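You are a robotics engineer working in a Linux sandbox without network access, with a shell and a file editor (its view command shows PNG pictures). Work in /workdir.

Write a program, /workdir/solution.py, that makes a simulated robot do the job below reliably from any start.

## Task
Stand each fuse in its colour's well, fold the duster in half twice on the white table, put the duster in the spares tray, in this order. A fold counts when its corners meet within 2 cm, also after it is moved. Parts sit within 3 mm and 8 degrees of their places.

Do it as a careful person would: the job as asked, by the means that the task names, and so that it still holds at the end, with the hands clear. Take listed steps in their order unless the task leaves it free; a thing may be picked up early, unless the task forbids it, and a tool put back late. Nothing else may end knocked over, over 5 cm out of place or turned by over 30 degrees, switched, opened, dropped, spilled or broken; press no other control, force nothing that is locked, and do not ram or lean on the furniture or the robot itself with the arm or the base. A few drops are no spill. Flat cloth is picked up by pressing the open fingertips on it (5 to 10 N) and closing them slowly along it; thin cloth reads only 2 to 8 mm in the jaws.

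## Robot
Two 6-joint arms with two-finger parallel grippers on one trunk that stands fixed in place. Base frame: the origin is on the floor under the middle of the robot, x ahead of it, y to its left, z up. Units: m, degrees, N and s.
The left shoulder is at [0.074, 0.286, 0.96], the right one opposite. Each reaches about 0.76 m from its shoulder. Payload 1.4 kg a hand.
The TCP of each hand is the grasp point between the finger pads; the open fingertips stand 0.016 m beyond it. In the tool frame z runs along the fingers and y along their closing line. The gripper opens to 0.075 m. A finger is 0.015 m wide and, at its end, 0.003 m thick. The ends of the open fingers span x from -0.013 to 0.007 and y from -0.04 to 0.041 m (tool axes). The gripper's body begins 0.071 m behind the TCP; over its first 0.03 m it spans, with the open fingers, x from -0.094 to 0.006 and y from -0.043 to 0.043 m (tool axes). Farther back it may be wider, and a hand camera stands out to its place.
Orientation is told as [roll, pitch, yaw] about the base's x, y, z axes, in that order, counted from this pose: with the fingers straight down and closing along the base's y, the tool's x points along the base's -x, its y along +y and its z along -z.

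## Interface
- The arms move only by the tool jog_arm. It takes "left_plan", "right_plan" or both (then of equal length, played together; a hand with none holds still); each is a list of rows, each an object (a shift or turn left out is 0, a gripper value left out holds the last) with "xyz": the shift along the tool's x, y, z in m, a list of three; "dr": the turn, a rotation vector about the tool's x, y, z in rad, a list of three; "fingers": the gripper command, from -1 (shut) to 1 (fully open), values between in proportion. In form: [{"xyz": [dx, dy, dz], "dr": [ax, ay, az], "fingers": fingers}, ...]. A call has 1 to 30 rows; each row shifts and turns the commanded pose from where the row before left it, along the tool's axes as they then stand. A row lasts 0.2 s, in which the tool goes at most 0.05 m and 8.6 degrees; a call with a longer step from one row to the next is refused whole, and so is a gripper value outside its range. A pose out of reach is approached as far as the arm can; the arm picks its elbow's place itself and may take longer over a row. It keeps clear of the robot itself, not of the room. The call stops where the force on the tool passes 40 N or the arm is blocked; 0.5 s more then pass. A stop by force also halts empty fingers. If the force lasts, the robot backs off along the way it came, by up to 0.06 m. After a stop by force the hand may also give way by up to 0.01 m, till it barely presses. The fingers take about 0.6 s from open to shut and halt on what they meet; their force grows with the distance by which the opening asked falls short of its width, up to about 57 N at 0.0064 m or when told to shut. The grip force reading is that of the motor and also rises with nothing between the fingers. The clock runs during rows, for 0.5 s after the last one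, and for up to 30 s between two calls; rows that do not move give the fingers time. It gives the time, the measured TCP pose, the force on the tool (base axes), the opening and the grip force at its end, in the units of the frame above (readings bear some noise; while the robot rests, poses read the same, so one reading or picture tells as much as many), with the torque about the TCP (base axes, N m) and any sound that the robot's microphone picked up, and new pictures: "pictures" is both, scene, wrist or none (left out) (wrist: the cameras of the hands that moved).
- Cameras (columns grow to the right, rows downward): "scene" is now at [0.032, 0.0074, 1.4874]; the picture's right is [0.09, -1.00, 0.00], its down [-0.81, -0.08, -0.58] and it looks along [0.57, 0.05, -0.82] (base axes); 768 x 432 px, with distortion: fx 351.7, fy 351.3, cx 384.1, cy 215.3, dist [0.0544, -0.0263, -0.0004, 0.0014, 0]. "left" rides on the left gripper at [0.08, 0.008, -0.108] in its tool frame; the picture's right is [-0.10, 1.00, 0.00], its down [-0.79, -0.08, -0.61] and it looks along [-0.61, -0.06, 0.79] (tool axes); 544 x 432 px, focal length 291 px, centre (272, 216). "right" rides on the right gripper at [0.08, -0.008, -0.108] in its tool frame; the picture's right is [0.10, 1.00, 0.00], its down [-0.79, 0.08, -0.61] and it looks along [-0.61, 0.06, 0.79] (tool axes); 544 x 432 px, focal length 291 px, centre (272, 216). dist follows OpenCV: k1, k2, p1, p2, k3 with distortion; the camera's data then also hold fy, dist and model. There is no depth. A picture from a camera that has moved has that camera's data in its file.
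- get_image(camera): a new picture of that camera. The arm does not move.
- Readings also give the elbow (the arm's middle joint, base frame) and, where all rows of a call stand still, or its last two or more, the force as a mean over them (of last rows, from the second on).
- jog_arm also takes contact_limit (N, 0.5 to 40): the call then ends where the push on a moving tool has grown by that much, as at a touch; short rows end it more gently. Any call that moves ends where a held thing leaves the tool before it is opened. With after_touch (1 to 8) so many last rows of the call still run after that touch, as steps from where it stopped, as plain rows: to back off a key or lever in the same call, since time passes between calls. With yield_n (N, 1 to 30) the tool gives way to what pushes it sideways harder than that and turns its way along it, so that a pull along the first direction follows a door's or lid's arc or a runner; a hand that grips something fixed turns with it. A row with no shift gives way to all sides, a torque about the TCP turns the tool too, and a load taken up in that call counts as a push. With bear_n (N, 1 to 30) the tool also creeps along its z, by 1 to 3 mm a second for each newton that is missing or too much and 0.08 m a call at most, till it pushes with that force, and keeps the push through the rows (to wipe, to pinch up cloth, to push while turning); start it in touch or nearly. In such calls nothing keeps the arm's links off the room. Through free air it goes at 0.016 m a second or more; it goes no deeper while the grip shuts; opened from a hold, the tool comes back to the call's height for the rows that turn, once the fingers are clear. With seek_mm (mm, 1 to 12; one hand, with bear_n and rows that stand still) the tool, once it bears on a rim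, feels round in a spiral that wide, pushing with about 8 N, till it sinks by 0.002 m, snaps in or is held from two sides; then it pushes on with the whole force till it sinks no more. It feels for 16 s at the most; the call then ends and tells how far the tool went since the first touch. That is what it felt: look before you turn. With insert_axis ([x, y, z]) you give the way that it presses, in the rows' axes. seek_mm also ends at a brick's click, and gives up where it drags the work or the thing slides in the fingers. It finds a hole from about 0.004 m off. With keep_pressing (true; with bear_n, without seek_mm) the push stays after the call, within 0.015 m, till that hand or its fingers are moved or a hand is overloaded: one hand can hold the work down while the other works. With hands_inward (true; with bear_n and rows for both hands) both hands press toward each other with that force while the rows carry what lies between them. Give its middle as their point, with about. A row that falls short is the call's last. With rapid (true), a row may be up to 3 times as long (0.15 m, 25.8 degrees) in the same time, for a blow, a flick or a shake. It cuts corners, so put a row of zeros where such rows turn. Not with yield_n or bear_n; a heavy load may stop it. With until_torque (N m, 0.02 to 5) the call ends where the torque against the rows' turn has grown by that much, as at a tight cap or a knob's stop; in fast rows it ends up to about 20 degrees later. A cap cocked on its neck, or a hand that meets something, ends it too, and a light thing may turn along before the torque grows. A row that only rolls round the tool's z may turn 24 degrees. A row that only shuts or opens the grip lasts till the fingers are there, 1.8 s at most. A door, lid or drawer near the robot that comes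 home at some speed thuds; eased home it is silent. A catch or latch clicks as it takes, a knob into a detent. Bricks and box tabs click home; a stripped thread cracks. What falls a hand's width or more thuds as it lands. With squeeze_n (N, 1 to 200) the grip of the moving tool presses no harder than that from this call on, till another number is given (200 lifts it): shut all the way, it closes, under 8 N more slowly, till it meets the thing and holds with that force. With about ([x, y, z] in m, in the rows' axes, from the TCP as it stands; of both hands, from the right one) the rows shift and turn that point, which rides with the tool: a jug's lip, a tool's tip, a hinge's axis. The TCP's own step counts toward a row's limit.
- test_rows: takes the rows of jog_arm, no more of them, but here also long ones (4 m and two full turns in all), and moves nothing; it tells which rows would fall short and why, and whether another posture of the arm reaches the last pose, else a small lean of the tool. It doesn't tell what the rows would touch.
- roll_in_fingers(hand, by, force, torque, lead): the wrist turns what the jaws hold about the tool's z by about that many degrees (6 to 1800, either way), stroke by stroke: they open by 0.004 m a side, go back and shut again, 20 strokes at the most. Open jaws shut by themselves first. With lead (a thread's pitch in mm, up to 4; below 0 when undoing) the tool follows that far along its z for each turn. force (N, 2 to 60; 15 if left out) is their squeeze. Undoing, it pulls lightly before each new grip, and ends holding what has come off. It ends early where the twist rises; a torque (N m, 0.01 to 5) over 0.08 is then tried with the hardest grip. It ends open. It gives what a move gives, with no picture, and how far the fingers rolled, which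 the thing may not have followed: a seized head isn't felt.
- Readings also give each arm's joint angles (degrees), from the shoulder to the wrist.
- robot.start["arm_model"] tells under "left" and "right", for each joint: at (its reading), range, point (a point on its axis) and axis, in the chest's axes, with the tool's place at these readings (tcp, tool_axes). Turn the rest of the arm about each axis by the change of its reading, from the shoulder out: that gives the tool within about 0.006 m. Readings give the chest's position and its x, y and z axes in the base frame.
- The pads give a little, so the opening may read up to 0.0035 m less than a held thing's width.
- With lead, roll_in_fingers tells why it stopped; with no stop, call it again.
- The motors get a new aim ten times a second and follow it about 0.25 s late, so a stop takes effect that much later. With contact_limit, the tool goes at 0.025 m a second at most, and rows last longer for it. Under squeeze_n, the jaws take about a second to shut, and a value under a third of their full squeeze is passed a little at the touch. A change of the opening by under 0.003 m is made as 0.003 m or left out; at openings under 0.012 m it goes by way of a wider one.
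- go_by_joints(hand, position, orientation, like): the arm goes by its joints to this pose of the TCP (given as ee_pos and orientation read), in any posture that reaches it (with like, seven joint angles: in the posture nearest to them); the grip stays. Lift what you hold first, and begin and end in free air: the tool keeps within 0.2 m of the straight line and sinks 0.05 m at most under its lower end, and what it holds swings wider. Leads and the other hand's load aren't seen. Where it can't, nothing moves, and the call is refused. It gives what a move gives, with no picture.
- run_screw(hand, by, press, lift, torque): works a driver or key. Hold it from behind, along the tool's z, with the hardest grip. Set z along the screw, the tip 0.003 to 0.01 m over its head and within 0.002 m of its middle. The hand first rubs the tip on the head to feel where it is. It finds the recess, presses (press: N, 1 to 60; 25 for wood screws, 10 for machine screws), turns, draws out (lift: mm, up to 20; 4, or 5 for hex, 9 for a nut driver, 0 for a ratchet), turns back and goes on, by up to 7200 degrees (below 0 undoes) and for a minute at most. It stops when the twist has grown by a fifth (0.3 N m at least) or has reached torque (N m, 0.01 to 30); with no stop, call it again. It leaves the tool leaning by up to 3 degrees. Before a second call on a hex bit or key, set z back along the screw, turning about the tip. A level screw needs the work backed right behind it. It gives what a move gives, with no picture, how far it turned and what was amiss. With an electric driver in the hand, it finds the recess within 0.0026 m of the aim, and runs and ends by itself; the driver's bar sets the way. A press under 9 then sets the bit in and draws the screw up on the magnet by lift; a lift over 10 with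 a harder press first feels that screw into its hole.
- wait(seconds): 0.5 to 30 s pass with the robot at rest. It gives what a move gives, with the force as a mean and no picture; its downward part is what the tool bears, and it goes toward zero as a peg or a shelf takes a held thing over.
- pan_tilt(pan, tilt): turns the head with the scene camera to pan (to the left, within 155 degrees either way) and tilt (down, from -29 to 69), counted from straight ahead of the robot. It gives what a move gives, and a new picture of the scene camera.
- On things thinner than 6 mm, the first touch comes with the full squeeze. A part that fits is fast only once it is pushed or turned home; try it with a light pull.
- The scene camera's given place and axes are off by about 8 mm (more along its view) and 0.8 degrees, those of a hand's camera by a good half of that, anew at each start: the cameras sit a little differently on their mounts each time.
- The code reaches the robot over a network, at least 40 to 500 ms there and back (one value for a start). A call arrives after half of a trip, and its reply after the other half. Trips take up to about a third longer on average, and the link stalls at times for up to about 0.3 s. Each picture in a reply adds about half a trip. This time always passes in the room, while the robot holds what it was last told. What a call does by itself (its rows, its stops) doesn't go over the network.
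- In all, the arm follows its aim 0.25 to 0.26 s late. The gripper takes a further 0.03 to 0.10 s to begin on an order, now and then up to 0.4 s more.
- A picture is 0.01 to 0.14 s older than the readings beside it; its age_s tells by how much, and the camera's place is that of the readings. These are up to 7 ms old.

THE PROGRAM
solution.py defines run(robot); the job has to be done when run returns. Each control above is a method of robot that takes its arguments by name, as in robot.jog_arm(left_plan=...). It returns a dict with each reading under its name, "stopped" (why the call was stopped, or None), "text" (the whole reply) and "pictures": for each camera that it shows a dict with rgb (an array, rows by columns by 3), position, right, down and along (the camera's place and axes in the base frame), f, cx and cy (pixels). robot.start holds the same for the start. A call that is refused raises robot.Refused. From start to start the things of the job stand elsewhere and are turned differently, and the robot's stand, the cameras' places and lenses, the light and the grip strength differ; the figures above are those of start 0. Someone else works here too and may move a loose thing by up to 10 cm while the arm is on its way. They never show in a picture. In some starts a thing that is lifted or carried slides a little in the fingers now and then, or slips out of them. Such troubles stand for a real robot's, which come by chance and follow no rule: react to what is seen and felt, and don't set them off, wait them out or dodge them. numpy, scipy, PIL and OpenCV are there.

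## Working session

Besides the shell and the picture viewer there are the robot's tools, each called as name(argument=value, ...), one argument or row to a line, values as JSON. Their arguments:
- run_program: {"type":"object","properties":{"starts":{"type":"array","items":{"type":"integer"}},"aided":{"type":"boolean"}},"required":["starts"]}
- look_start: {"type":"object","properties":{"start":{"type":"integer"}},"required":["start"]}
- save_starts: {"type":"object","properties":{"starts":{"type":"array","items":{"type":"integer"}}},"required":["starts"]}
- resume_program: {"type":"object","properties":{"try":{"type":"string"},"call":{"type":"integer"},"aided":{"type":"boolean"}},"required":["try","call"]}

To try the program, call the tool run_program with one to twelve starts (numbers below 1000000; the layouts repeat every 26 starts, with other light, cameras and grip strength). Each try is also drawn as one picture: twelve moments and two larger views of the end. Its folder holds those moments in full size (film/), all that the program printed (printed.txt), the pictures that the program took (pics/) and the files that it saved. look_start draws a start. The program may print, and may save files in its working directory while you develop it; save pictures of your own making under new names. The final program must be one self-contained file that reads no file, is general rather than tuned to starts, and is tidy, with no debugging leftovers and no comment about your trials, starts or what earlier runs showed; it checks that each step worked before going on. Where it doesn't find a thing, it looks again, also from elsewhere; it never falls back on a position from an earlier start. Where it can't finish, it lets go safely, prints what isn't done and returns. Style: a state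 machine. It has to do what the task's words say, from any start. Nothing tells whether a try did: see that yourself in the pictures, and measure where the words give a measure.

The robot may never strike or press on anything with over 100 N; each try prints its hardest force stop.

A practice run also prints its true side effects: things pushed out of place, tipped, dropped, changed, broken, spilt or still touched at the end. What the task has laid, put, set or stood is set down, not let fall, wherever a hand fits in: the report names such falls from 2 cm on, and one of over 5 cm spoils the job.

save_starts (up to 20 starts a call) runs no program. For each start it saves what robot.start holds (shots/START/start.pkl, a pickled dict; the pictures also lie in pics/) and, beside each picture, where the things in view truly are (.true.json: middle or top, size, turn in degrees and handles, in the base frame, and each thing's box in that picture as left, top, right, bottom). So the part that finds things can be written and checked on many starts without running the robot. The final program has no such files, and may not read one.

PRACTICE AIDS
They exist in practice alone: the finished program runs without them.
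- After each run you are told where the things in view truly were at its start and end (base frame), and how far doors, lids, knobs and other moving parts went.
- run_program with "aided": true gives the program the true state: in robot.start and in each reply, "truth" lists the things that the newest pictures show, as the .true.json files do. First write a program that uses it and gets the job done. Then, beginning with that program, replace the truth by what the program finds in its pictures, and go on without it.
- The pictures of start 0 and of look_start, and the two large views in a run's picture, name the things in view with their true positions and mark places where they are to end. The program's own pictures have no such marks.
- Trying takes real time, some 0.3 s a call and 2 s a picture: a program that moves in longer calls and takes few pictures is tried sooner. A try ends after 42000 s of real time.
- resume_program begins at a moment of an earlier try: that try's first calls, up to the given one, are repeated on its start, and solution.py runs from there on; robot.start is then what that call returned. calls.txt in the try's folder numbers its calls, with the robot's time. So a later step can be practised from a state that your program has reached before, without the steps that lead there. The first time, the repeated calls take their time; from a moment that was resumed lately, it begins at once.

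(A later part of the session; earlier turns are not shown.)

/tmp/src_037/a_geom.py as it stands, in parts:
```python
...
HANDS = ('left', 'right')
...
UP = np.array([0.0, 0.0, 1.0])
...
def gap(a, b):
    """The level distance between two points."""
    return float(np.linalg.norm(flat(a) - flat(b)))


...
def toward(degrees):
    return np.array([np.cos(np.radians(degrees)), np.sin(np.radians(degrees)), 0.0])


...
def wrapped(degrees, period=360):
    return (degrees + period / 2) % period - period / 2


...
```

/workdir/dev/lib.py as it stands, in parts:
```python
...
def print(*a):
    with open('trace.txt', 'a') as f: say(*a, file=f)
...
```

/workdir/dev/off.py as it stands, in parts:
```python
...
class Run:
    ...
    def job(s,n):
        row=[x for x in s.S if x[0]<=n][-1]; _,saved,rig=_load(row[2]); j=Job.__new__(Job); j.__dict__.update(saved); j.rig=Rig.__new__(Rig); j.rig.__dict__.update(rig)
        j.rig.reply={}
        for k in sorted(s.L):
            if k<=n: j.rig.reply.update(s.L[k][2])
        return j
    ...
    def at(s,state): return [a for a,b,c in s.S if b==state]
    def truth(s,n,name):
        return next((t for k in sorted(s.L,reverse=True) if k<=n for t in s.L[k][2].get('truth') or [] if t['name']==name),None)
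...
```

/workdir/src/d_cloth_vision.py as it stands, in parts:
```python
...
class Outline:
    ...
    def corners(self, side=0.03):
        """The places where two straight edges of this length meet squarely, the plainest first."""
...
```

run_program(
  starts=[79,87,90,101,107,109,115,122,130,134,136,144],
  aided=true,
)

```text
start 79: the program ran to its end; ended at 360 s after 165 calls; force stops 0; side effects: none; picture: runs/038_start79/film.png
truly, at the start (base frame, m): green spare fuse middle [0.307, -0.33, 0.769], turned -76.0 degrees; red spare fuse middle [0.301, -0.127, 0.769], turned -52.0 degrees; blue spare fuse middle [0.342, -0.467, 0.769], turned -68.0 degrees; yellow spare fuse middle [0.305, -0.232, 0.769], turned -93.0 degrees; white spare fuse middle [0.323, -0.42, 0.769], turned -92.0 degrees; duster middle [0.469, 0.184, 0.762], its own corners [[0.407, 0.269, 0.741], [0.392, 0.14, 0.768], [0.453, 0.082, 0.741], [0.573, 0.306, 0.741]], 29% lying open; white table top [0.533, -0.02, 0.74], turned -81.0 degrees; spares tray top [0.574, -0.318, 0.744], turned -81.0 degrees; spares tray middle [0.544, -0.322, 0.755], turned -81.0 degrees
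truly, at the end (base frame, m): green spare fuse middle [0.307, -0.33, 0.769], turned -76.0 degrees; red spare fuse middle [0.301, -0.127, 0.769], turned -52.0 degrees; blue spare fuse middle [0.342, -0.467, 0.769], turned -68.0 degrees; yellow spare fuse middle [0.305, -0.232, 0.769], turned -93.0 degrees; white spare fuse middle [0.323, -0.42, 0.769], turned -92.0 degrees; duster middle [0.523, -0.019, 0.744], its own corners [[0.42, 0.051, 0.749], [0.425, 0.059, 0.747], [0.43, 0.04, 0.753], [0.425, 0.047, 0.746]], 27% lying open; white table top [0.533, -0.02, 0.74], turned -81.0 degrees; spares tray top [0.574, -0.318, 0.744], turned -81.0 degrees; spares tray middle [0.544, -0.322, 0.755], turned -81.0 degrees
Not done: stand the fuses in their wells; fold the duster twice; put the duster in the tray

start 87: the program ran to its end; ended at 204 s after 94 calls; force stops 0; side effects: none; picture: runs/038_start87/film.png
truly, at the start (base frame, m): green spare fuse middle [0.271, -0.331, 0.769], turned -81.0 degrees; red spare fuse middle [0.283, -0.128, 0.769], turned -116.0 degrees; blue spare fuse middle [0.303, -0.453, 0.769], turned -103.0 degrees; yellow spare fuse middle [0.261, -0.198, 0.769], turned -113.0 degrees; white spare fuse middle [0.301, -0.408, 0.769], turned -74.0 degrees; duster middle [0.437, 0.182, 0.762], its own corners [[0.375, 0.267, 0.741], [0.359, 0.138, 0.768], [0.42, 0.08, 0.741], [0.541, 0.303, 0.741]], 29% lying open; white table top [0.5, -0.023, 0.74], turned -82.0 degrees; spares tray top [0.538, -0.321, 0.744], turned -82.0 degrees; spares tray middle [0.508, -0.325, 0.755], turned -82.0 degrees
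truly, at the end (base frame, m): green spare fuse middle [0.271, -0.331, 0.769], turned -81.0 degrees; red spare fuse middle [0.283, -0.128, 0.769], turned -116.0 degrees; blue spare fuse middle [0.303, -0.453, 0.769], turned -103.0 degrees; white spare fuse middle [0.301, -0.408, 0.769], turned -74.0 degrees; duster middle [0.475, 0.266, 0.744], its own corners [[0.444, 0.457, 0.751], [0.376, 0.098, 0.752], [0.352, 0.103, 0.741], [0.432, 0.458, 0.741]], 47% lying open; white table top [0.5, -0.023, 0.74], turned -82.0 degrees; spares tray top [0.538, -0.321, 0.744], turned -82.0 degrees; spares tray middle [0.508, -0.325, 0.755], turned -82.0 degrees
Not done: stand the fuses in their wells; fold the duster twice; put the duster in the tray

start 90: the program ran to its end; ended at 340 s after 168 calls; force stops 0; side effects: none; picture: runs/038_start90/film.png
truly, at the start (base frame, m): green spare fuse middle [0.278, -0.248, 0.769], turned -93.0 degrees; red spare fuse middle [0.289, -0.133, 0.769], turned -97.0 degrees; blue spare fuse middle [0.327, -0.425, 0.769], turned -71.0 degrees; yellow spare fuse middle [0.294, -0.201, 0.769], turned -89.0 degrees; white spare fuse middle [0.289, -0.311, 0.769], turned -88.0 degrees; duster middle [0.431, 0.251, 0.762], its own corners [[0.367, 0.334, 0.741], [0.355, 0.205, 0.768], [0.417, 0.148, 0.741], [0.533, 0.374, 0.741]], 29% lying open; white table top [0.499, 0.047, 0.74], turned -80.0 degrees; spares tray top [0.545, -0.249, 0.744], turned -80.0 degrees; spares tray middle [0.514, -0.254, 0.755], turned -80.0 degrees
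truly, at the end (base frame, m): green spare fuse middle [0.278, -0.248, 0.769], turned -93.0 degrees; red spare fuse middle [0.289, -0.133, 0.769], turned -97.0 degrees; blue spare fuse middle [0.327, -0.425, 0.769], turned -71.0 degrees; yellow spare fuse middle [0.294, -0.201, 0.769], turned -89.0 degrees; white spare fuse middle [0.289, -0.311, 0.769], turned -88.0 degrees; duster middle [0.539, -0.235, 0.749], its own corners [[0.441, -0.158, 0.751], [0.435, -0.157, 0.753], [0.552, -0.255, 0.749], [0.439, -0.163, 0.752]], 26% lying open; white table top [0.499, 0.047, 0.74], turned -80.0 degrees; spares tray top [0.545, -0.249, 0.744], turned -80.0 degrees; spares tray middle [0.514, -0.254, 0.755], turned -80.0 degrees
The job is done.

start 101: the program ran to its end; ended at 302 s after 162 calls; force stops 0; side effects: none; picture: runs/038_start101/film.png
truly, at the start (base frame, m): green spare fuse middle [0.413, -0.256, 0.769], turned -87.0 degrees; red spare fuse middle [0.463, -0.034, 0.769], turned -60.0 degrees; blue spare fuse middle [0.441, -0.379, 0.769], turned -74.0 degrees; yellow spare fuse middle [0.423, -0.125, 0.769], turned -63.0 degrees; white spare fuse middle [0.44, -0.297, 0.769], turned -100.0 degrees; duster middle [0.571, 0.246, 0.762], its own corners [[0.508, 0.33, 0.741], [0.493, 0.201, 0.768], [0.555, 0.144, 0.741], [0.674, 0.368, 0.741]], 29% lying open; white table top [0.636, 0.041, 0.74], turned -81.0 degrees; spares tray top [0.677, -0.256, 0.744], turned -81.0 degrees; spares tray middle [0.647, -0.26, 0.755], turned -81.0 degrees
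truly, at the end (base frame, m): green spare fuse middle [0.413, -0.256, 0.769], turned -87.0 degrees; red spare fuse middle [0.448, -0.068, 0.751], turned -27.0 degrees; blue spare fuse middle [0.441, -0.379, 0.769], turned -74.0 degrees; yellow spare fuse middle [0.423, -0.125, 0.769], turned -63.0 degrees; white spare fuse middle [0.44, -0.297, 0.769], turned -100.0 degrees; duster middle [0.675, -0.249, 0.748], its own corners [[0.547, -0.2, 0.745], [0.549, -0.194, 0.745], [0.573, -0.226, 0.755], [0.584, -0.184, 0.745]], 29% lying open; white table top [0.636, 0.041, 0.74], turned -81.0 degrees; spares tray top [0.677, -0.256, 0.744], turned -81.0 degrees; spares tray middle [0.647, -0.26, 0.755], turned -81.0 degrees
The job is done.

start 107: the program ran to its end; ended at 286 s after 157 calls; force stops 0; side effects: none; picture: runs/038_start107/film.png
truly, at the start (base frame, m): green spare fuse middle [0.298, -0.284, 0.769], turned -94.0 degrees; red spare fuse middle [0.269, -0.168, 0.769], turned -86.0 degrees; blue spare fuse middle [0.311, -0.423, 0.769], turned -100.0 degrees; yellow spare fuse middle [0.285, -0.218, 0.769], turned -92.0 degrees; white spare fuse middle [0.3, -0.333, 0.769], turned -75.0 degrees; duster middle [0.479, 0.199, 0.762], its own corners [[0.423, 0.288, 0.741], [0.398, 0.16, 0.768], [0.455, 0.098, 0.741], [0.592, 0.312, 0.741]], 29% lying open; white table top [0.527, -0.01, 0.74], turned -86.0 degrees; spares tray top [0.545, -0.31, 0.744], turned -86.0 degrees; spares tray middle [0.514, -0.312, 0.755], turned -86.0 degrees
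truly, at the end (base frame, m): green spare fuse middle [0.298, -0.284, 0.769], turned -94.0 degrees; red spare fuse middle [0.269, -0.168, 0.769], turned -86.0 degrees; blue spare fuse middle [0.311, -0.423, 0.769], turned -100.0 degrees; yellow spare fuse middle [0.285, -0.218, 0.769], turned -92.0 degrees; white spare fuse middle [0.3, -0.333, 0.769], turned -75.0 degrees; duster middle [0.517, -0.296, 0.749], its own corners [[0.412, -0.238, 0.772], [0.414, -0.233, 0.768], [0.555, -0.281, 0.75], [0.414, -0.241, 0.765]], 26% lying open; white table top [0.527, -0.01, 0.74], turned -86.0 degrees; spares tray top [0.545, -0.31, 0.744], turned -86.0 degrees; spares tray middle [0.514, -0.312, 0.755], turned -86.0 degrees
The job is done.

start 109: the program ran to its end; ended at 424 s after 215 calls; force stops 0; side effects: none; picture: runs/038_start109/film.png
truly, at the start (base frame, m): green spare fuse middle [0.278, -0.343, 0.769], turned -86.0 degrees; red spare fuse middle [0.401, -0.155, 0.769], turned -119.0 degrees; blue spare fuse middle [0.302, -0.462, 0.769], turned -82.0 degrees; yellow spare fuse middle [0.286, -0.249, 0.769], turned -69.0 degrees; white spare fuse middle [0.277, -0.414, 0.769], turned -82.0 degrees; duster middle [0.454, 0.16, 0.762], its own corners [[0.396, 0.248, 0.741], [0.374, 0.119, 0.768], [0.433, 0.059, 0.741], [0.563, 0.277, 0.741]], 29% lying open; white table top [0.508, -0.048, 0.74], turned -84.0 degrees; spares tray top [0.534, -0.346, 0.744], turned -84.0 degrees; spares tray middle [0.503, -0.35, 0.755], turned -84.0 degrees
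truly, at the end (base frame, m): green spare fuse middle [0.278, -0.343, 0.769], turned -86.0 degrees; red spare fuse middle [0.401, -0.155, 0.769], turned -119.0 degrees; blue spare fuse middle [0.302, -0.462, 0.769], turned -82.0 degrees; yellow spare fuse middle [0.286, -0.249, 0.769], turned -69.0 degrees; white spare fuse middle [0.277, -0.414, 0.769], turned -82.0 degrees; duster middle [0.525, -0.341, 0.75], its own corners [[0.421, -0.248, 0.748], [0.433, -0.28, 0.749], [0.518, -0.383, 0.752], [0.422, -0.247, 0.745]], 28% lying open; white table top [0.508, -0.048, 0.74], turned -84.0 degrees; spares tray top [0.534, -0.346, 0.744], turned -84.0 degrees; spares tray middle [0.503, -0.35, 0.755], turned -84.0 degrees
The job is done.

start 115: the program ran to its end; ended at 364 s after 214 calls; force stops 0; side effects: none; picture: runs/038_start115/film.png
truly, at the start (base frame, m): green spare fuse middle [0.34, -0.308, 0.769], turned -90.0 degrees; red spare fuse middle [0.375, -0.114, 0.769], turned -90.0 degrees; blue spare fuse middle [0.396, -0.472, 0.769], turned -76.0 degrees; yellow spare fuse middle [0.33, -0.229, 0.769], turned -88.0 degrees; white spare fuse middle [0.348, -0.383, 0.769], turned -77.0 degrees; duster middle [0.446, 0.207, 0.762], its own corners [[0.376, 0.285, 0.741], [0.373, 0.155, 0.768], [0.44, 0.104, 0.741], [0.538, 0.338, 0.741]], 29% lying open; white table top [0.529, 0.009, 0.74], turned -76.0 degrees; spares tray top [0.597, -0.283, 0.744], turned -76.0 degrees; spares tray middle [0.567, -0.291, 0.755], turned -76.0 degrees
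truly, at the end (base frame, m): green spare fuse middle [0.34, -0.308, 0.769], turned -90.0 degrees; red spare fuse middle [0.375, -0.114, 0.769], turned -90.0 degrees; blue spare fuse middle [0.396, -0.472, 0.769], turned -76.0 degrees; yellow spare fuse middle [0.33, -0.229, 0.769], turned -88.0 degrees; white spare fuse middle [0.348, -0.383, 0.769], turned -77.0 degrees; duster middle [0.558, -0.259, 0.752], its own corners [[0.445, -0.226, 0.779], [0.446, -0.22, 0.776], [0.598, -0.265, 0.749], [0.449, -0.23, 0.773]], 25% lying open; white table top [0.529, 0.009, 0.74], turned -76.0 degrees; spares tray top [0.597, -0.283, 0.744], turned -76.0 degrees; spares tray middle [0.567, -0.291, 0.755], turned -76.0 degrees
The job is done.

start 122: the program ran to its end; ended at 322 s after 160 calls; force stops 0; side effects: none; picture: runs/038_start122/film.png
truly, at the start (base frame, m): green spare fuse middle [0.299, -0.283, 0.769], turned -80.0 degrees; red spare fuse middle [0.253, -0.119, 0.769], turned -88.0 degrees; blue spare fuse middle [0.326, -0.393, 0.769], turned -78.0 degrees; yellow spare fuse middle [0.278, -0.201, 0.769], turned -99.0 degrees; white spare fuse middle [0.311, -0.342, 0.769], turned -83.0 degrees; duster middle [0.422, 0.238, 0.762], its own corners [[0.356, 0.319, 0.741], [0.347, 0.189, 0.768], [0.411, 0.135, 0.741], [0.52, 0.364, 0.741]], 29% lying open; white table top [0.496, 0.036, 0.74], turned -79.0 degrees; spares tray top [0.551, -0.259, 0.744], turned -79.0 degrees; spares tray middle [0.521, -0.265, 0.755], turned -79.0 degrees
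truly, at the end (base frame, m): green spare fuse middle [0.299, -0.283, 0.769], turned -80.0 degrees; red spare fuse middle [0.253, -0.119, 0.769], turned -88.0 degrees; blue spare fuse middle [0.326, -0.393, 0.769], turned -78.0 degrees; yellow spare fuse middle [0.278, -0.201, 0.769], turned -99.0 degrees; white spare fuse middle [0.311, -0.342, 0.769], turned -83.0 degrees; duster middle [0.512, -0.244, 0.751], its own corners [[0.409, -0.208, 0.787], [0.412, -0.194, 0.77], [0.509, -0.216, 0.751], [0.401, -0.215, 0.773]], 25% lying open; white table top [0.496, 0.036, 0.74], turned -79.0 degrees; spares tray top [0.551, -0.259, 0.744], turned -79.0 degrees; spares tray middle [0.521, -0.265, 0.755], turned -79.0 degrees
The job is done.

start 130: the program ran to its end; ended at 279 s after 163 calls; force stops 0; side effects: none; picture: runs/038_start130/film.png
truly, at the start (base frame, m): green spare fuse middle [0.397, -0.263, 0.769], turned -96.0 degrees; red spare fuse middle [0.496, -0.064, 0.769], turned -45.0 degrees; blue spare fuse middle [0.402, -0.377, 0.769], turned -85.0 degrees; yellow spare fuse middle [0.382, -0.162, 0.769], turned -106.0 degrees; white spare fuse middle [0.405, -0.336, 0.769], turned -78.0 degrees; duster middle [0.502, 0.25, 0.762], its own corners [[0.434, 0.33, 0.741], [0.428, 0.2, 0.768], [0.493, 0.147, 0.741], [0.597, 0.379, 0.741]], 29% lying open; white table top [0.581, 0.05, 0.74], turned -77.0 degrees; spares tray top [0.642, -0.243, 0.744], turned -77.0 degrees; spares tray middle [0.612, -0.25, 0.755], turned -77.0 degrees
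truly, at the end (base frame, m): green spare fuse middle [0.397, -0.263, 0.769], turned -96.0 degrees; red spare fuse middle [0.496, -0.064, 0.769], turned -45.0 degrees; blue spare fuse middle [0.402, -0.377, 0.769], turned -85.0 degrees; yellow spare fuse middle [0.382, -0.162, 0.769], turned -106.0 degrees; white spare fuse middle [0.405, -0.336, 0.769], turned -78.0 degrees; duster middle [0.658, 0.084, 0.744], its own corners [[0.566, 0.175, 0.743], [0.571, 0.175, 0.745], [0.595, 0.064, 0.75], [0.575, 0.175, 0.741]], 27% lying open; white table top [0.581, 0.05, 0.74], turned -77.0 degrees; spares tray top [0.642, -0.243, 0.744], turned -77.0 degrees; spares tray middle [0.612, -0.25, 0.755], turned -77.0 degrees
Not done: stand the fuses in their wells; fold the duster twice; put the duster in the tray

start 134: the program ran to its end; ended at 317 s after 166 calls; force stops 0; side effects: none; picture: runs/038_start134/film.png
truly, at the start (base frame, m): green spare fuse middle [0.323, -0.283, 0.769], turned -110.0 degrees; red spare fuse middle [0.284, -0.19, 0.769], turned -66.0 degrees; blue spare fuse middle [0.373, -0.461, 0.769], turned -56.0 degrees; yellow spare fuse middle [0.292, -0.111, 0.769], turned -104.0 degrees; white spare fuse middle [0.33, -0.337, 0.769], turned -80.0 degrees; duster middle [0.428, 0.215, 0.762], its own corners [[0.36, 0.296, 0.741], [0.353, 0.166, 0.768], [0.418, 0.112, 0.741], [0.524, 0.343, 0.741]], 29% lying open; white table top [0.504, 0.014, 0.74], turned -78.0 degrees; spares tray top [0.563, -0.28, 0.744], turned -78.0 degrees; spares tray middle [0.532, -0.286, 0.755], turned -78.0 degrees
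truly, at the end (base frame, m): green spare fuse middle [0.323, -0.283, 0.769], turned -110.0 degrees; red spare fuse middle [0.284, -0.19, 0.769], turned -66.0 degrees; blue spare fuse middle [0.373, -0.461, 0.769], turned -56.0 degrees; yellow spare fuse middle [0.292, -0.111, 0.769], turned -104.0 degrees; white spare fuse middle [0.33, -0.337, 0.769], turned -80.0 degrees; duster middle [0.536, -0.268, 0.75], its own corners [[0.421, -0.209, 0.762], [0.423, -0.242, 0.766], [0.433, -0.262, 0.764], [0.439, -0.191, 0.745]], 28% lying open; white table top [0.504, 0.014, 0.74], turned -78.0 degrees; spares tray top [0.563, -0.28, 0.744], turned -78.0 degrees; spares tray middle [0.532, -0.286, 0.755], turned -78.0 degrees
The job is done.

start 136: the program ran to its end; ended at 348 s after 187 calls; force stops 0; side effects: none; picture: runs/038_start136/film.png
truly, at the start (base frame, m): green spare fuse middle [0.244, -0.33, 0.769], turned -75.0 degrees; red spare fuse middle [0.279, -0.18, 0.769], turned -113.0 degrees; blue spare fuse middle [0.249, -0.452, 0.769], turned -67.0 degrees; yellow spare fuse middle [0.251, -0.22, 0.769], turned -80.0 degrees; white spare fuse middle [0.25, -0.405, 0.769], turned -85.0 degrees; duster middle [0.451, 0.155, 0.762], its own corners [[0.396, 0.244, 0.741], [0.37, 0.117, 0.768], [0.426, 0.054, 0.741], [0.565, 0.267, 0.741]], 29% lying open; white table top [0.497, -0.055, 0.74], turned -86.0 degrees; spares tray top [0.511, -0.355, 0.744], turned -86.0 degrees; spares tray middle [0.48, -0.357, 0.755], turned -86.0 degrees
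truly, at the end (base frame, m): green spare fuse middle [0.244, -0.33, 0.769], turned -75.0 degrees; red spare fuse middle [0.279, -0.18, 0.769], turned -113.0 degrees; blue spare fuse middle [0.249, -0.452, 0.769], turned -67.0 degrees; yellow spare fuse middle [0.251, -0.22, 0.769], turned -80.0 degrees; white spare fuse middle [0.25, -0.405, 0.769], turned -85.0 degrees; duster middle [0.573, -0.019, 0.744], its own corners [[0.489, 0.079, 0.742], [0.495, 0.078, 0.744], [0.51, 0.069, 0.749], [0.489, 0.073, 0.741]], 27% lying open; white table top [0.497, -0.055, 0.74], turned -86.0 degrees; spares tray top [0.511, -0.355, 0.744], turned -86.0 degrees; spares tray middle [0.48, -0.357, 0.755], turned -86.0 degrees
Not done: stand the fuses in their wells; fold the duster twice; put the duster in the tray

start 144: the program ran to its end; ended at 281 s after 161 calls; force stops 0; side effects: none; picture: runs/038_start144/film.png
truly, at the start (base frame, m): green spare fuse middle [0.334, -0.312, 0.769], turned -83.0 degrees; red spare fuse middle [0.346, -0.11, 0.769], turned -68.0 degrees; blue spare fuse middle [0.347, -0.473, 0.769], turned -62.0 degrees; yellow spare fuse middle [0.302, -0.183, 0.769], turned -58.0 degrees; white spare fuse middle [0.328, -0.248, 0.769], turned -64.0 degrees; duster middle [0.449, 0.201, 0.762], its own corners [[0.383, 0.283, 0.741], [0.373, 0.154, 0.768], [0.437, 0.098, 0.741], [0.548, 0.327, 0.741]], 29% lying open; white table top [0.521, -0.001, 0.74], turned -79.0 degrees; spares tray top [0.574, -0.296, 0.744], turned -79.0 degrees; spares tray middle [0.543, -0.302, 0.755], turned -79.0 degrees
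truly, at the end (base frame, m): green spare fuse middle [0.334, -0.312, 0.769], turned -83.0 degrees; red spare fuse middle [0.346, -0.11, 0.769], turned -68.0 degrees; blue spare fuse middle [0.347, -0.473, 0.769], turned -62.0 degrees; yellow spare fuse middle [0.302, -0.183, 0.769], turned -58.0 degrees; white spare fuse middle [0.328, -0.248, 0.769], turned -64.0 degrees; duster middle [0.517, -0.281, 0.753], its own corners [[0.398, -0.253, 0.77], [0.396, -0.254, 0.772], [0.545, -0.293, 0.749], [0.399, -0.252, 0.763]], 25% lying open; white table top [0.521, -0.001, 0.74], turned -79.0 degrees; spares tray top [0.574, -0.296, 0.744], turned -79.0 degrees; spares tray middle [0.543, -0.302, 0.755], turned -79.0 degrees
The job is done.
```

```bash
cd /workdir && cat > dev/sum.py <<'EOF'
"""sum.py RUN [starts]: corners 0,1,2 relative to 3 (mm) at each survey; jaw readings"""
import sys, glob, re, numpy as np
run = sys.argv[1]; only = sys.argv[2:]
f = lambda v: '(' + ','.join(map(str, v)) + ')'
for d in sorted(glob.glob(f'/workdir/runs/{int(run):03d}_start*'), key=lambda d: int(d.split('start')[-1])):
    s = d.split('start')[-1]
    if only and s not in only: continue
    out = []; a = None
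    for l in open(d + '/trace.txt'):
        if l.startswith('TRUTH'):
            a, b, c = [np.array(x.split(), int) for x in re.findall(r'\d-\d \[(.*?)\]', l)]; spread = int(l.split()[-1]); top = re.search(r'top (\d+)', l)[1]
        elif re.match(r'survey \[', l):
            m = re.search(r'size (\S+) (\S+) (\S+)', l); size = f'{1e3 * float(m[1]):.0f}x{1e3 * float(m[2]):.0f}'
            if a is None: out.append(size)
            elif spread < 200: out.append(f'\n      SQ {size} 0{f(a)} 1{f(b + c)} 2{f(c)} top{top} ={spread}')
            elif float(m[1]) < .28 and spread > 300: out.append(f'STRIP {size} L{f(a)} R{f(b)}')
            else: out.append('flat' if spread > 450 else 'heap')
        elif l.startswith('   closed'): out.append('/'.join(re.findall(r't: \(([\d.]+)', l)))
        elif ' ! ' in l and 'held thing' not in l: out.append('!' + l.split()[0])
    print(s, *out)
EOF
python dev/sum.py 38; python dev/at.py 38 'stow$' -1,1,2 6 0.45 - 90 101 107 115 122 134 144 109
```

```text
79 heap heap 2.5/4.8 flat 1.9/1.7 STRIP 191x383 L(-7,8,12) R(6,8,10) 2.3 6.1 !#131 
      SQ 193x193 0(-4,5,3) 1(1,12,1) 2(4,-7,7) top22 =20 
      SQ 192x192 0(-4,5,3) 1(2,12,1) 2(4,-8,7) top22 =21 
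      SQ 192x192 0(-4,5,3) 1(2,12,1) 2(4,-8,7) top22 =21
87 heap heap 2.4/6.5 flat 4.4/1.4 STRIP 180x384 L(12,-3,10) R(23,-9,11) !#89 !#93 STRIP 134x225 L(12,-3,10) R(23,-9,11)
90 heap heap 1.9/3.5 flat 1.8/1.4 STRIP 187x381 L(4,4,0) R(7,14,7) 1.7 7.7 
      SQ 187x190 0(3,8,-1) 1(-2,13,-4) 2(137,-126,-4) top45 =197 5 
      SQ 187x194 0(3,5,-1) 1(-3,7,1) 2(95,-110,-3) top43 =153
101 heap 2.4/2.6 flat 1.8/2 STRIP 182x381 L(6,-1,8) R(-25,5,7) 1.8 4.8 
      SQ 213x191 0(-40,-2,0) 1(-34,8,0) 2(3,5,11) top21 =45 2.8 
      SQ 205x203 0(-39,-9,0) 1(-36,-3,0) 2(-18,-39,10) top35 =45
107 heap 2.6/2.2 flat 1.9/1.4 STRIP 186x380 L(3,6,17) R(13,10,11) 1.4 7.2 
      SQ 192x188 0(0,9,2) 1(12,14,2) 2(146,-124,7) top45 =198 3.5 
      SQ 190x193 0(-1,3,7) 1(1,8,3) 2(132,-64,-15) top41 =151
109 heap 2.3/3 flat 1.9/1.5 STRIP 188x377 L(-1,1,14) R(5,5,10) 1.9 3.4 
      SQ 195x193 0(-2,2,3) 1(8,-21,8) 2(91,-131,3) top36 =162 
      SQ 196x199 0(0,3,3) 1(6,-21,8) 2(75,-140,3) top35 =162 3.4 
      SQ 188x217 0(-1,-1,3) 1(5,-35,4) 2(71,-151,7) top36 =167
115 heap 2.3/3.6 flat 1.7/1.7 STRIP 187x381 L(1,6,15) R(5,5,10) 2 STRIP 188x380 L(-1,9,1) R(-25,-20,14) 1.7 6.6 
      SQ 194x191 0(-3,9,2) 1(9,16,3) 2(155,-110,9) top46 =197 
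      SQ 193x193 0(-4,9,2) 1(5,20,3) 2(168,-83,6) top40 =195 4.6 
      SQ 186x181 0(-3,5,6) 1(-1,11,3) 2(141,-60,-24) top51 =161
122 heap 3.1/4.1 flat 1.8/1.4 STRIP 189x377 L(0,6,22) R(13,8,8) 1.3 7.9 
      SQ 205x188 0(1,4,10) 1(26,9,5) 2(101,-135,10) top36 =171 5.6 
      SQ 187x200 0(9,6,14) 1(14,19,-3) 2(106,-20,-22) top47 =110
130 heap 2.1/2.1 flat 1.7/1.9 STRIP 190x376 L(-8,1,2) R(1,10,8) 2.3 6.5 
      SQ 188x187 0(-8,-1,2) 1(-4,0,4) 2(42,-112,23) top30 =124 
      SQ 189x187 0(-8,0,2) 1(-4,0,4) 2(10,-116,11) top31 =118 
      SQ 188x186 0(-9,2,2) 1(-4,0,4) 2(0,-113,9) top31 =115
134 heap heap 2.6/2.2 flat 1.9/1.9 STRIP 179x377 L(3,-11,34) R(-2,8,10) 2.2 11.2 !#128 
      SQ 204x189 0(-36,0,1) 1(-30,-4,7) 2(-19,-23,12) top33 =37 !#138 11.2 
      SQ 195x204 0(-21,-15,17) 1(-24,-48,21) 2(-18,-69,19) top44 =74
136 heap 2.6/2.4 flat 1.8/1.9 STRIP 190x380 L(1,10,22) R(6,8,8) 2.5 4.4 
      SQ 196x188 0(-1,7,1) 1(5,7,3) 2(21,0,7) top23 =24 
      SQ 196x188 0(-1,7,1) 1(5,7,3) 2(21,0,7) top23 =24 
      SQ 198x192 0(1,6,1) 1(7,3,3) 2(20,-8,8) top23 =24
144 heap 2.2/3.2 flat 1.8/1.6 STRIP 189x383 L(1,2,15) R(3,8,9) 2 6.4 
      SQ 191x191 0(-1,2,2) 1(-5,-16,3) 2(116,-134,10) top41 =180 3.6 
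      SQ 182x187 0(-1,-1,7) 1(-3,-2,9) 2(137,-66,-14) top47 =156
(776, 1470, 3)
```

View /tmp/a.png

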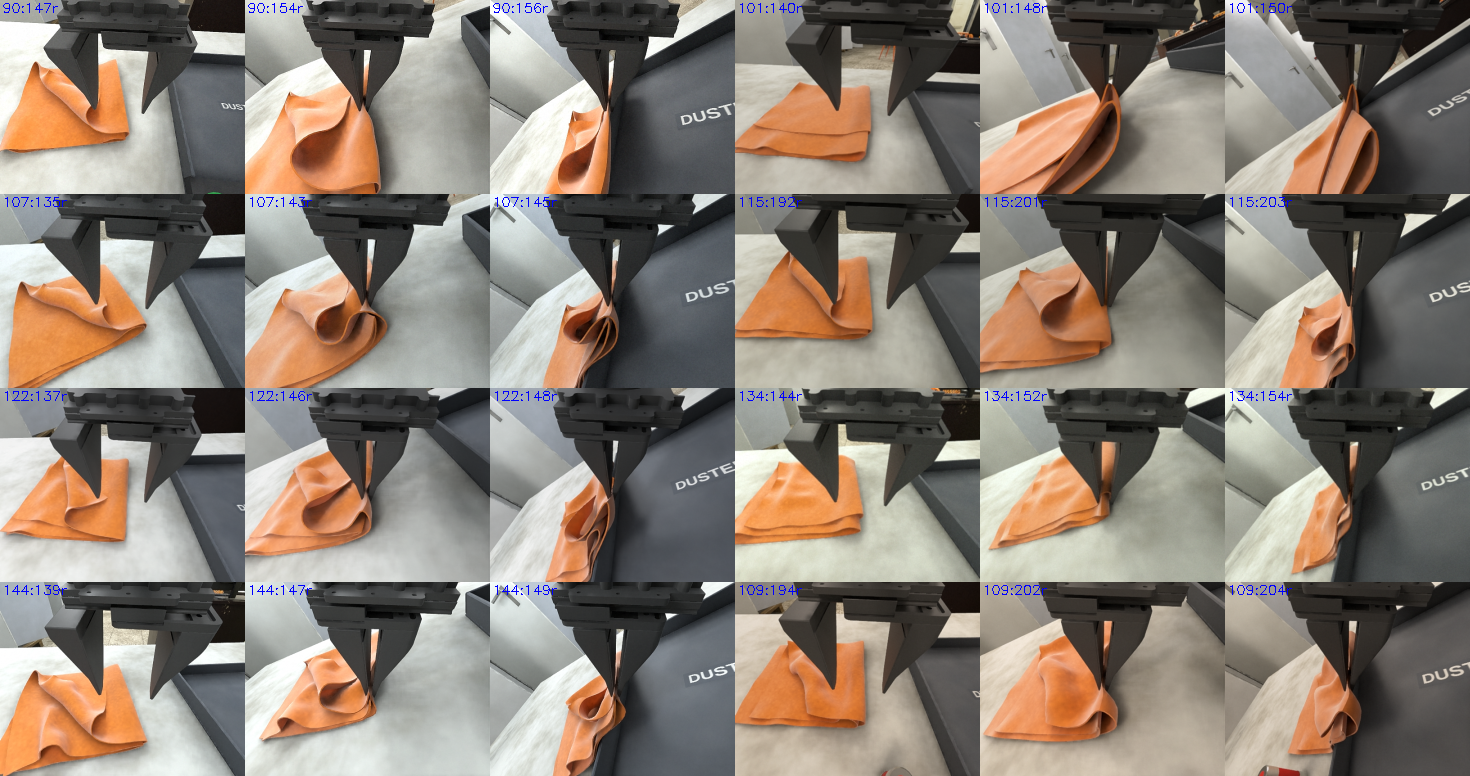

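```bash
cd /workdir; cat > /tmp/t.py <<'EOF'
exec(open('/workdir/dev/off.py').read())
import re
for d in sorted(glob.glob('/workdir/runs/03[78]_*')):
    r=Run(d.split('/')[-1]); 
    if not r.at('fold_over'): continue
    n=r.at('fold_over')[0]; j=r.job(n); p=j.pinches['right']; n0=[a for a in r.at('pinch_strip') if a<n][-1]
    M=np.array([toward(p.yaw-90),toward(p.yaw),UP])
    seq=[]
    for k in range(n0,n+2):
        kw=r.L[k][1]
        if 'right_plan' in kw:
            c=np.array(r.truth(k,'duster')['own_corners']); seq.append((k,r.L[k][2]['right_grip_width'],c,r.L[k][2]['right_wrist_force']))
    i=next(i for i,s in enumerate(seq) if i>1 and s[1]<0.01 and seq[i-1][1]>0.04); c0=seq[i-1][2][2]
    g=lambda c:str(np.round(1e3*M@(c-c0)).astype(int))
    end=np.array(r.truth([a for a in r.at('survey_duster') if a>n][0],'duster')['own_corners'])
    print(d[-12:],'before1',g(seq[i-1][2][1]),'closed 2',g(seq[i][2][2]),'1',g(seq[i][2][1]),seq[i][1],'| tilted 2',g(seq[i+1][2][2]),'1',g(seq[i+1][2][1]),'| up 1-2',np.round(1e3*(seq[-1][2][1]-seq[-1][2][2])), 'end',np.round(1e3*(end[1]-end[2])))
EOF
python /tmp/t.py | tr -s ' '; python dev/at.py 38 ' stack' -1 6 0.7 120,130,424,400 79 90 101 107 109 115 122 130 134 136 144
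```

```text
/037_start53 before1 [-32 16 7] closed 2 [-34 0 0] 1 [-46 14 14] 0.0018 | tilted 2 [-47 1 5] 1 [-48 19 20] | up 1-2 [ 25. -15. 4.] end [ 4. 31. -17.]
/037_start55 before1 [-12 -5 8] closed 2 [-44 0 1] 1 [-38 -12 19] 0.0026 | tilted 2 [-46 2 3] 1 [-31 -10 15] | up 1-2 [-16. -5. 15.] end [-12. 14. -7.]
/037_start56 before1 [-17 -1 6] closed 2 [-38 0 0] 1 [-36 -7 16] 0.0026 | tilted 2 [-44 1 1] 1 [-33 -6 13] | up 1-2 [-12. -4. 14.] end [ 1. 2. -8.]
/037_start57 before1 [-20 -1 6] closed 2 [-43 2 5] 1 [-41 1 11] 0.0023 | tilted 2 [-43 2 6] 1 [-37 1 11] | up 1-2 [-4. -1. 6.] end [-16. 3. -2.]
/037_start58 before1 [-14 0 7] closed 2 [-41 2 5] 1 [-38 -6 20] 0.0024 | tilted 2 [-39 2 9] 1 [-26 -5 18] | up 1-2 [-12. -3. 12.] end [ 0. 14. -10.]
/037_start61 before1 [-29 17 8] closed 2 [-37 -1 0] 1 [-48 11 16] 0.0019 | tilted 2 [-40 0 2] 1 [-39 12 21] | up 1-2 [19. 5. 21.] end [ 54. -19. -13.]
/037_start63 before1 [-15 -12 9] closed 2 [-44 -2 0] 1 [-38 -8 27] 0.0027 | tilted 2 [-48 -2 2] 1 [-27 -8 20] | up 1-2 [-15. -6. 23.] end [-18. 1. -15.]
/037_start64 before1 [-18 3 10] closed 2 [-44 2 1] 1 [-40 3 21] 0.0022 | tilted 2 [-52 3 2] 1 [-36 3 15] | up 1-2 [-6. -4. 20.] end [ 1. 9. -4.]
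/037_start66 before1 [-14 -6 10] closed 2 [-48 3 0] 1 [-43 -14 20] 0.0024 | tilted 2 [-53 3 1] 1 [-38 -16 14] | up 1-2 [-23. -5. 11.] end [-5. 13. -5.]
/037_start70 before1 [-14 0 8] closed 2 [-42 -3 1] 1 [-36 -6 25] 0.0025 | tilted 2 [-47 0 4] 1 [-27 -3 21] | up 1-2 [-13. -5. 22.] end [ -3. 155. 33.]
/037_start71 before1 [ -9 -10 7] closed 2 [-36 1 5] 1 [-32 -9 20] 0.0023 | tilted 2 [-34 1 5] 1 [-21 -9 15] | up 1-2 [-15. -4. 12.] end [-7. 7. -3.]
038_start101 before1 [ 19 -15 8] closed 2 [-7 0 0] 1 [ -7 -17 21] 0.0018 | tilted 2 [-3 0 0] 1 [ 0 -17 16] | up 1-2 [-81. 0. 72.] end [-37. -3. -11.]
038_start107 before1 [-13 -6 7] closed 2 [-32 -1 0] 1 [-30 -4 11] 0.0014 | tilted 2 [-37 -1 2] 1 [-29 -3 10] | up 1-2 [-133. -8. 116.] end [-156. 113. -5.]
038_start109 before1 [-5 -1 4] closed 2 [-24 1 0] 1 [-22 -1 10] 0.0019 | tilted 2 [-24 1 0] 1 [-22 -1 10] | up 1-2 [-14. -16. 75.] end [-101. 94. 5.]
038_start115 before1 [ 9 -2 6] closed 2 [-21 4 -1] 1 [-21 2 14] 0.0017 | tilted 2 [-31 4 0] 1 [-22 4 10] | up 1-2 [-127. -6. 120.] end [-166. 99. -6.]
038_start122 before1 [-14 1 4] closed 2 [-29 0 0] 1 [-28 2 8] 0.0013 | tilted 2 [-31 1 0] 1 [-26 2 8] | up 1-2 [-107. -7. 117.] end [-99. 129. -5.]
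038_start130 before1 [-6 -8 9] closed 2 [-39 3 3] 1 [-35 -10 18] 0.0023 | tilted 2 [-43 4 3] 1 [-30 -9 13] | up 1-2 [-17. -5. 12.] end [-65. 102. -19.]
038_start134 before1 [-4 -8 10] closed 2 [-34 2 3] 1 [-30 -15 17] 0.0022 | tilted 2 [-32 2 3] 1 [-20 -14 13] | up 1-2 [-21. -5. 9.] end [-14. 17. -5.]
038_start136 before1 [-10 -3 9] closed 2 [-36 2 7] 1 [-32 -4 23] 0.0025 | tilted 2 [-32 4 7] 1 [-18 -2 18] | up 1-2 [-12. -4. 14.] end [-17. 4. -4.]
038_start144 before1 [-9 -5 13] closed 2 [-36 1 0] 1 [-31 -7 23] 0.002 | tilted 2 [-43 3 2] 1 [-25 -6 17] | up 1-2 [-135. -1. 126.] end [-140. 95. -7.]
/038_start79 before1 [-11 1 15] closed 2 [-34 1 1] 1 [-28 4 27] 0.0023 | tilted 2 [-39 2 2] 1 [-18 5 20] | up 1-2 [-4. -5. 26.] end [-6. 18. -6.]
/038_start90 before1 [-12 -9 9] closed 2 [-34 0 -1] 1 [-31 2 23] 0.0017 | tilted 2 [-38 0 0] 1 [-20 3 18] | up 1-2 [-111. -12. 129.] end [-161. 113. 0.]
(378, 1278, 3)
```

View /tmp/a.png

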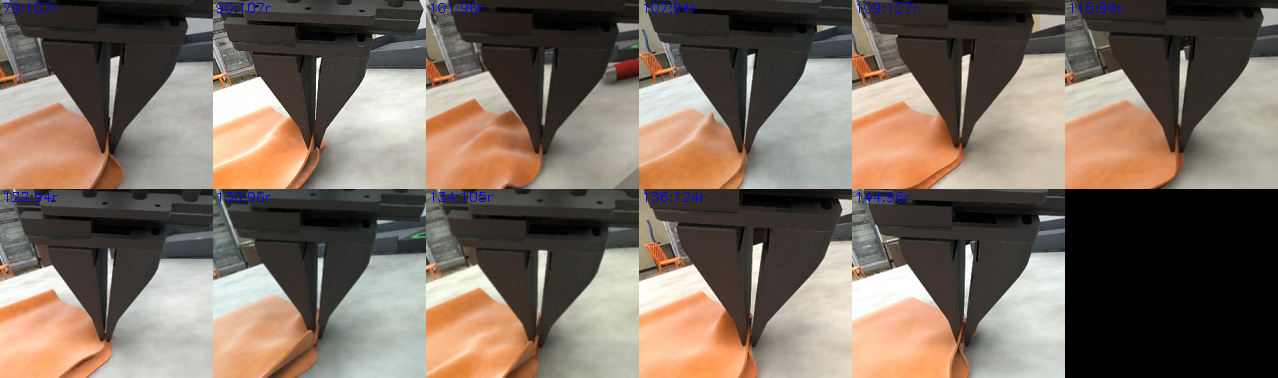

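```bash
cd /workdir && cat > /tmp/t.py <<'EOF'
exec(open('/workdir/dev/off.py').read())
for d in sorted(glob.glob('/workdir/runs/038_*'))[:9]:
    r=Run(d.split('/')[-1]); out=[]
    for st in ('spread','lay_half'):
        n=r.at(st)[0]; j=r.job(n)
        k0=max(k for k in range(n-4,n) if r.L[k][2].get('right_grip_width',0)>0.04)
        A,B=[np.array(r.truth(k,'duster')['own_corners']) for k in (k0,n)]
        for h in HANDS:
            p=j.pinches[h]; i=np.argmin([gap(c,p.pin) for c in A]); b=j.corners[h].bearing; M=np.array([toward(b),toward(b+90),UP])
            out.append(f"c{i} yaw{wrapped(p.yaw-b):.0f} lean{p.lean} {np.round(1e3*M@(B[i]-A[i])).astype(int)}")
    print(d[-4:],' | '.join(out))
EOF
python /tmp/t.py | tr -s ' '; python -c "import mujoco" 2>&1 | tail -1; python - <<'EOF'
import cv2,glob,numpy as np,re
ims=[]
for s,pat in ((79,'pinch_strip'),):
    print(sorted(glob.glob('/workdir/runs/038_start136/film/*')))
EOF
```

```text
t101 c3 yaw-90 lean30 [-29 0 -1] | c2 yaw-171 lean46 [-12 -2 12] | c0 yaw-90 lean0 [-32 -11 25] | c1 yaw90 lean0 [-24 1 8]
t107 c3 yaw-90 lean10 [-30 -3 1] | c2 yaw-171 lean24 [-5 -2 4] | c0 yaw-90 lean0 [-31 3 22] | c1 yaw93 lean0 [-21 -3 8]
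t109 c3 yaw-90 lean2 [-11 4 1] | c2 yaw-171 lean14 [-1 -5 5] | c0 yaw-90 lean0 [-30 -13 15] | c1 yaw90 lean0 [-21 0 9]
t115 c3 yaw-90 lean0 [-26 -1 0] | c2 yaw-171 lean22 [-1 -8 16] | c0 yaw-90 lean0 [-31 -5 14] | c1 yaw96 lean0 [-24 -7 17]
t122 c3 yaw-93 lean0 [-31 6 5] | c2 yaw-171 lean24 [-1 -8 14] | c0 yaw-90 lean0 [-30 -10 15] | c1 yaw93 lean0 [-22 -3 9]
t130 c3 yaw-90 lean8 [-18 3 0] | c2 yaw-171 lean36 [-3 -5 3] | c0 yaw-90 lean0 [-33 -8 16] | c1 yaw90 lean0 [-28 -8 15]
t134 c3 yaw-93 lean0 [-26 1 0] | c2 yaw-171 lean22 [-4 0 1] | c0 yaw-90 lean0 [-29 -12 15] | c1 yaw93 lean0 [-22 -4 9]
t136 c3 yaw-90 lean2 [-36 4 5] | c2 yaw-171 lean14 [ 0 -1 8] | c0 yaw-87 lean0 [-30 -11 16] | c1 yaw90 lean0 [-19 -1 9]
t144 c3 yaw-90 lean0 [-10 10 1] | c2 yaw-171 lean22 [-1 -3 8] | c0 yaw-87 lean0 [-30 -14 15] | c1 yaw90 lean0 [-23 2 12]
['/workdir/runs/038_start136/film/00_0s.png', '/workdir/runs/038_start136/film/01_12s.png', '/workdir/runs/038_start136/film/02_51s.png', '/workdir/runs/038_start136/film/03_59s.png', '/workdir/runs/038_start136/film/04_88s.png', '/workdir/runs/038_start136/film/05_112s.png', '/workdir/runs/038_start136/film/06_147s.png', '/workdir/runs/038_start136/film/07_174s.png', '/workdir/runs/038_start136/film/08_208s.png', '/workdir/runs/038_start136/film/09_251s.png', '/workdir/runs/038_start136/film/10_304s.png', '/workdir/runs/038_start136/film/11_348s.png']
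```

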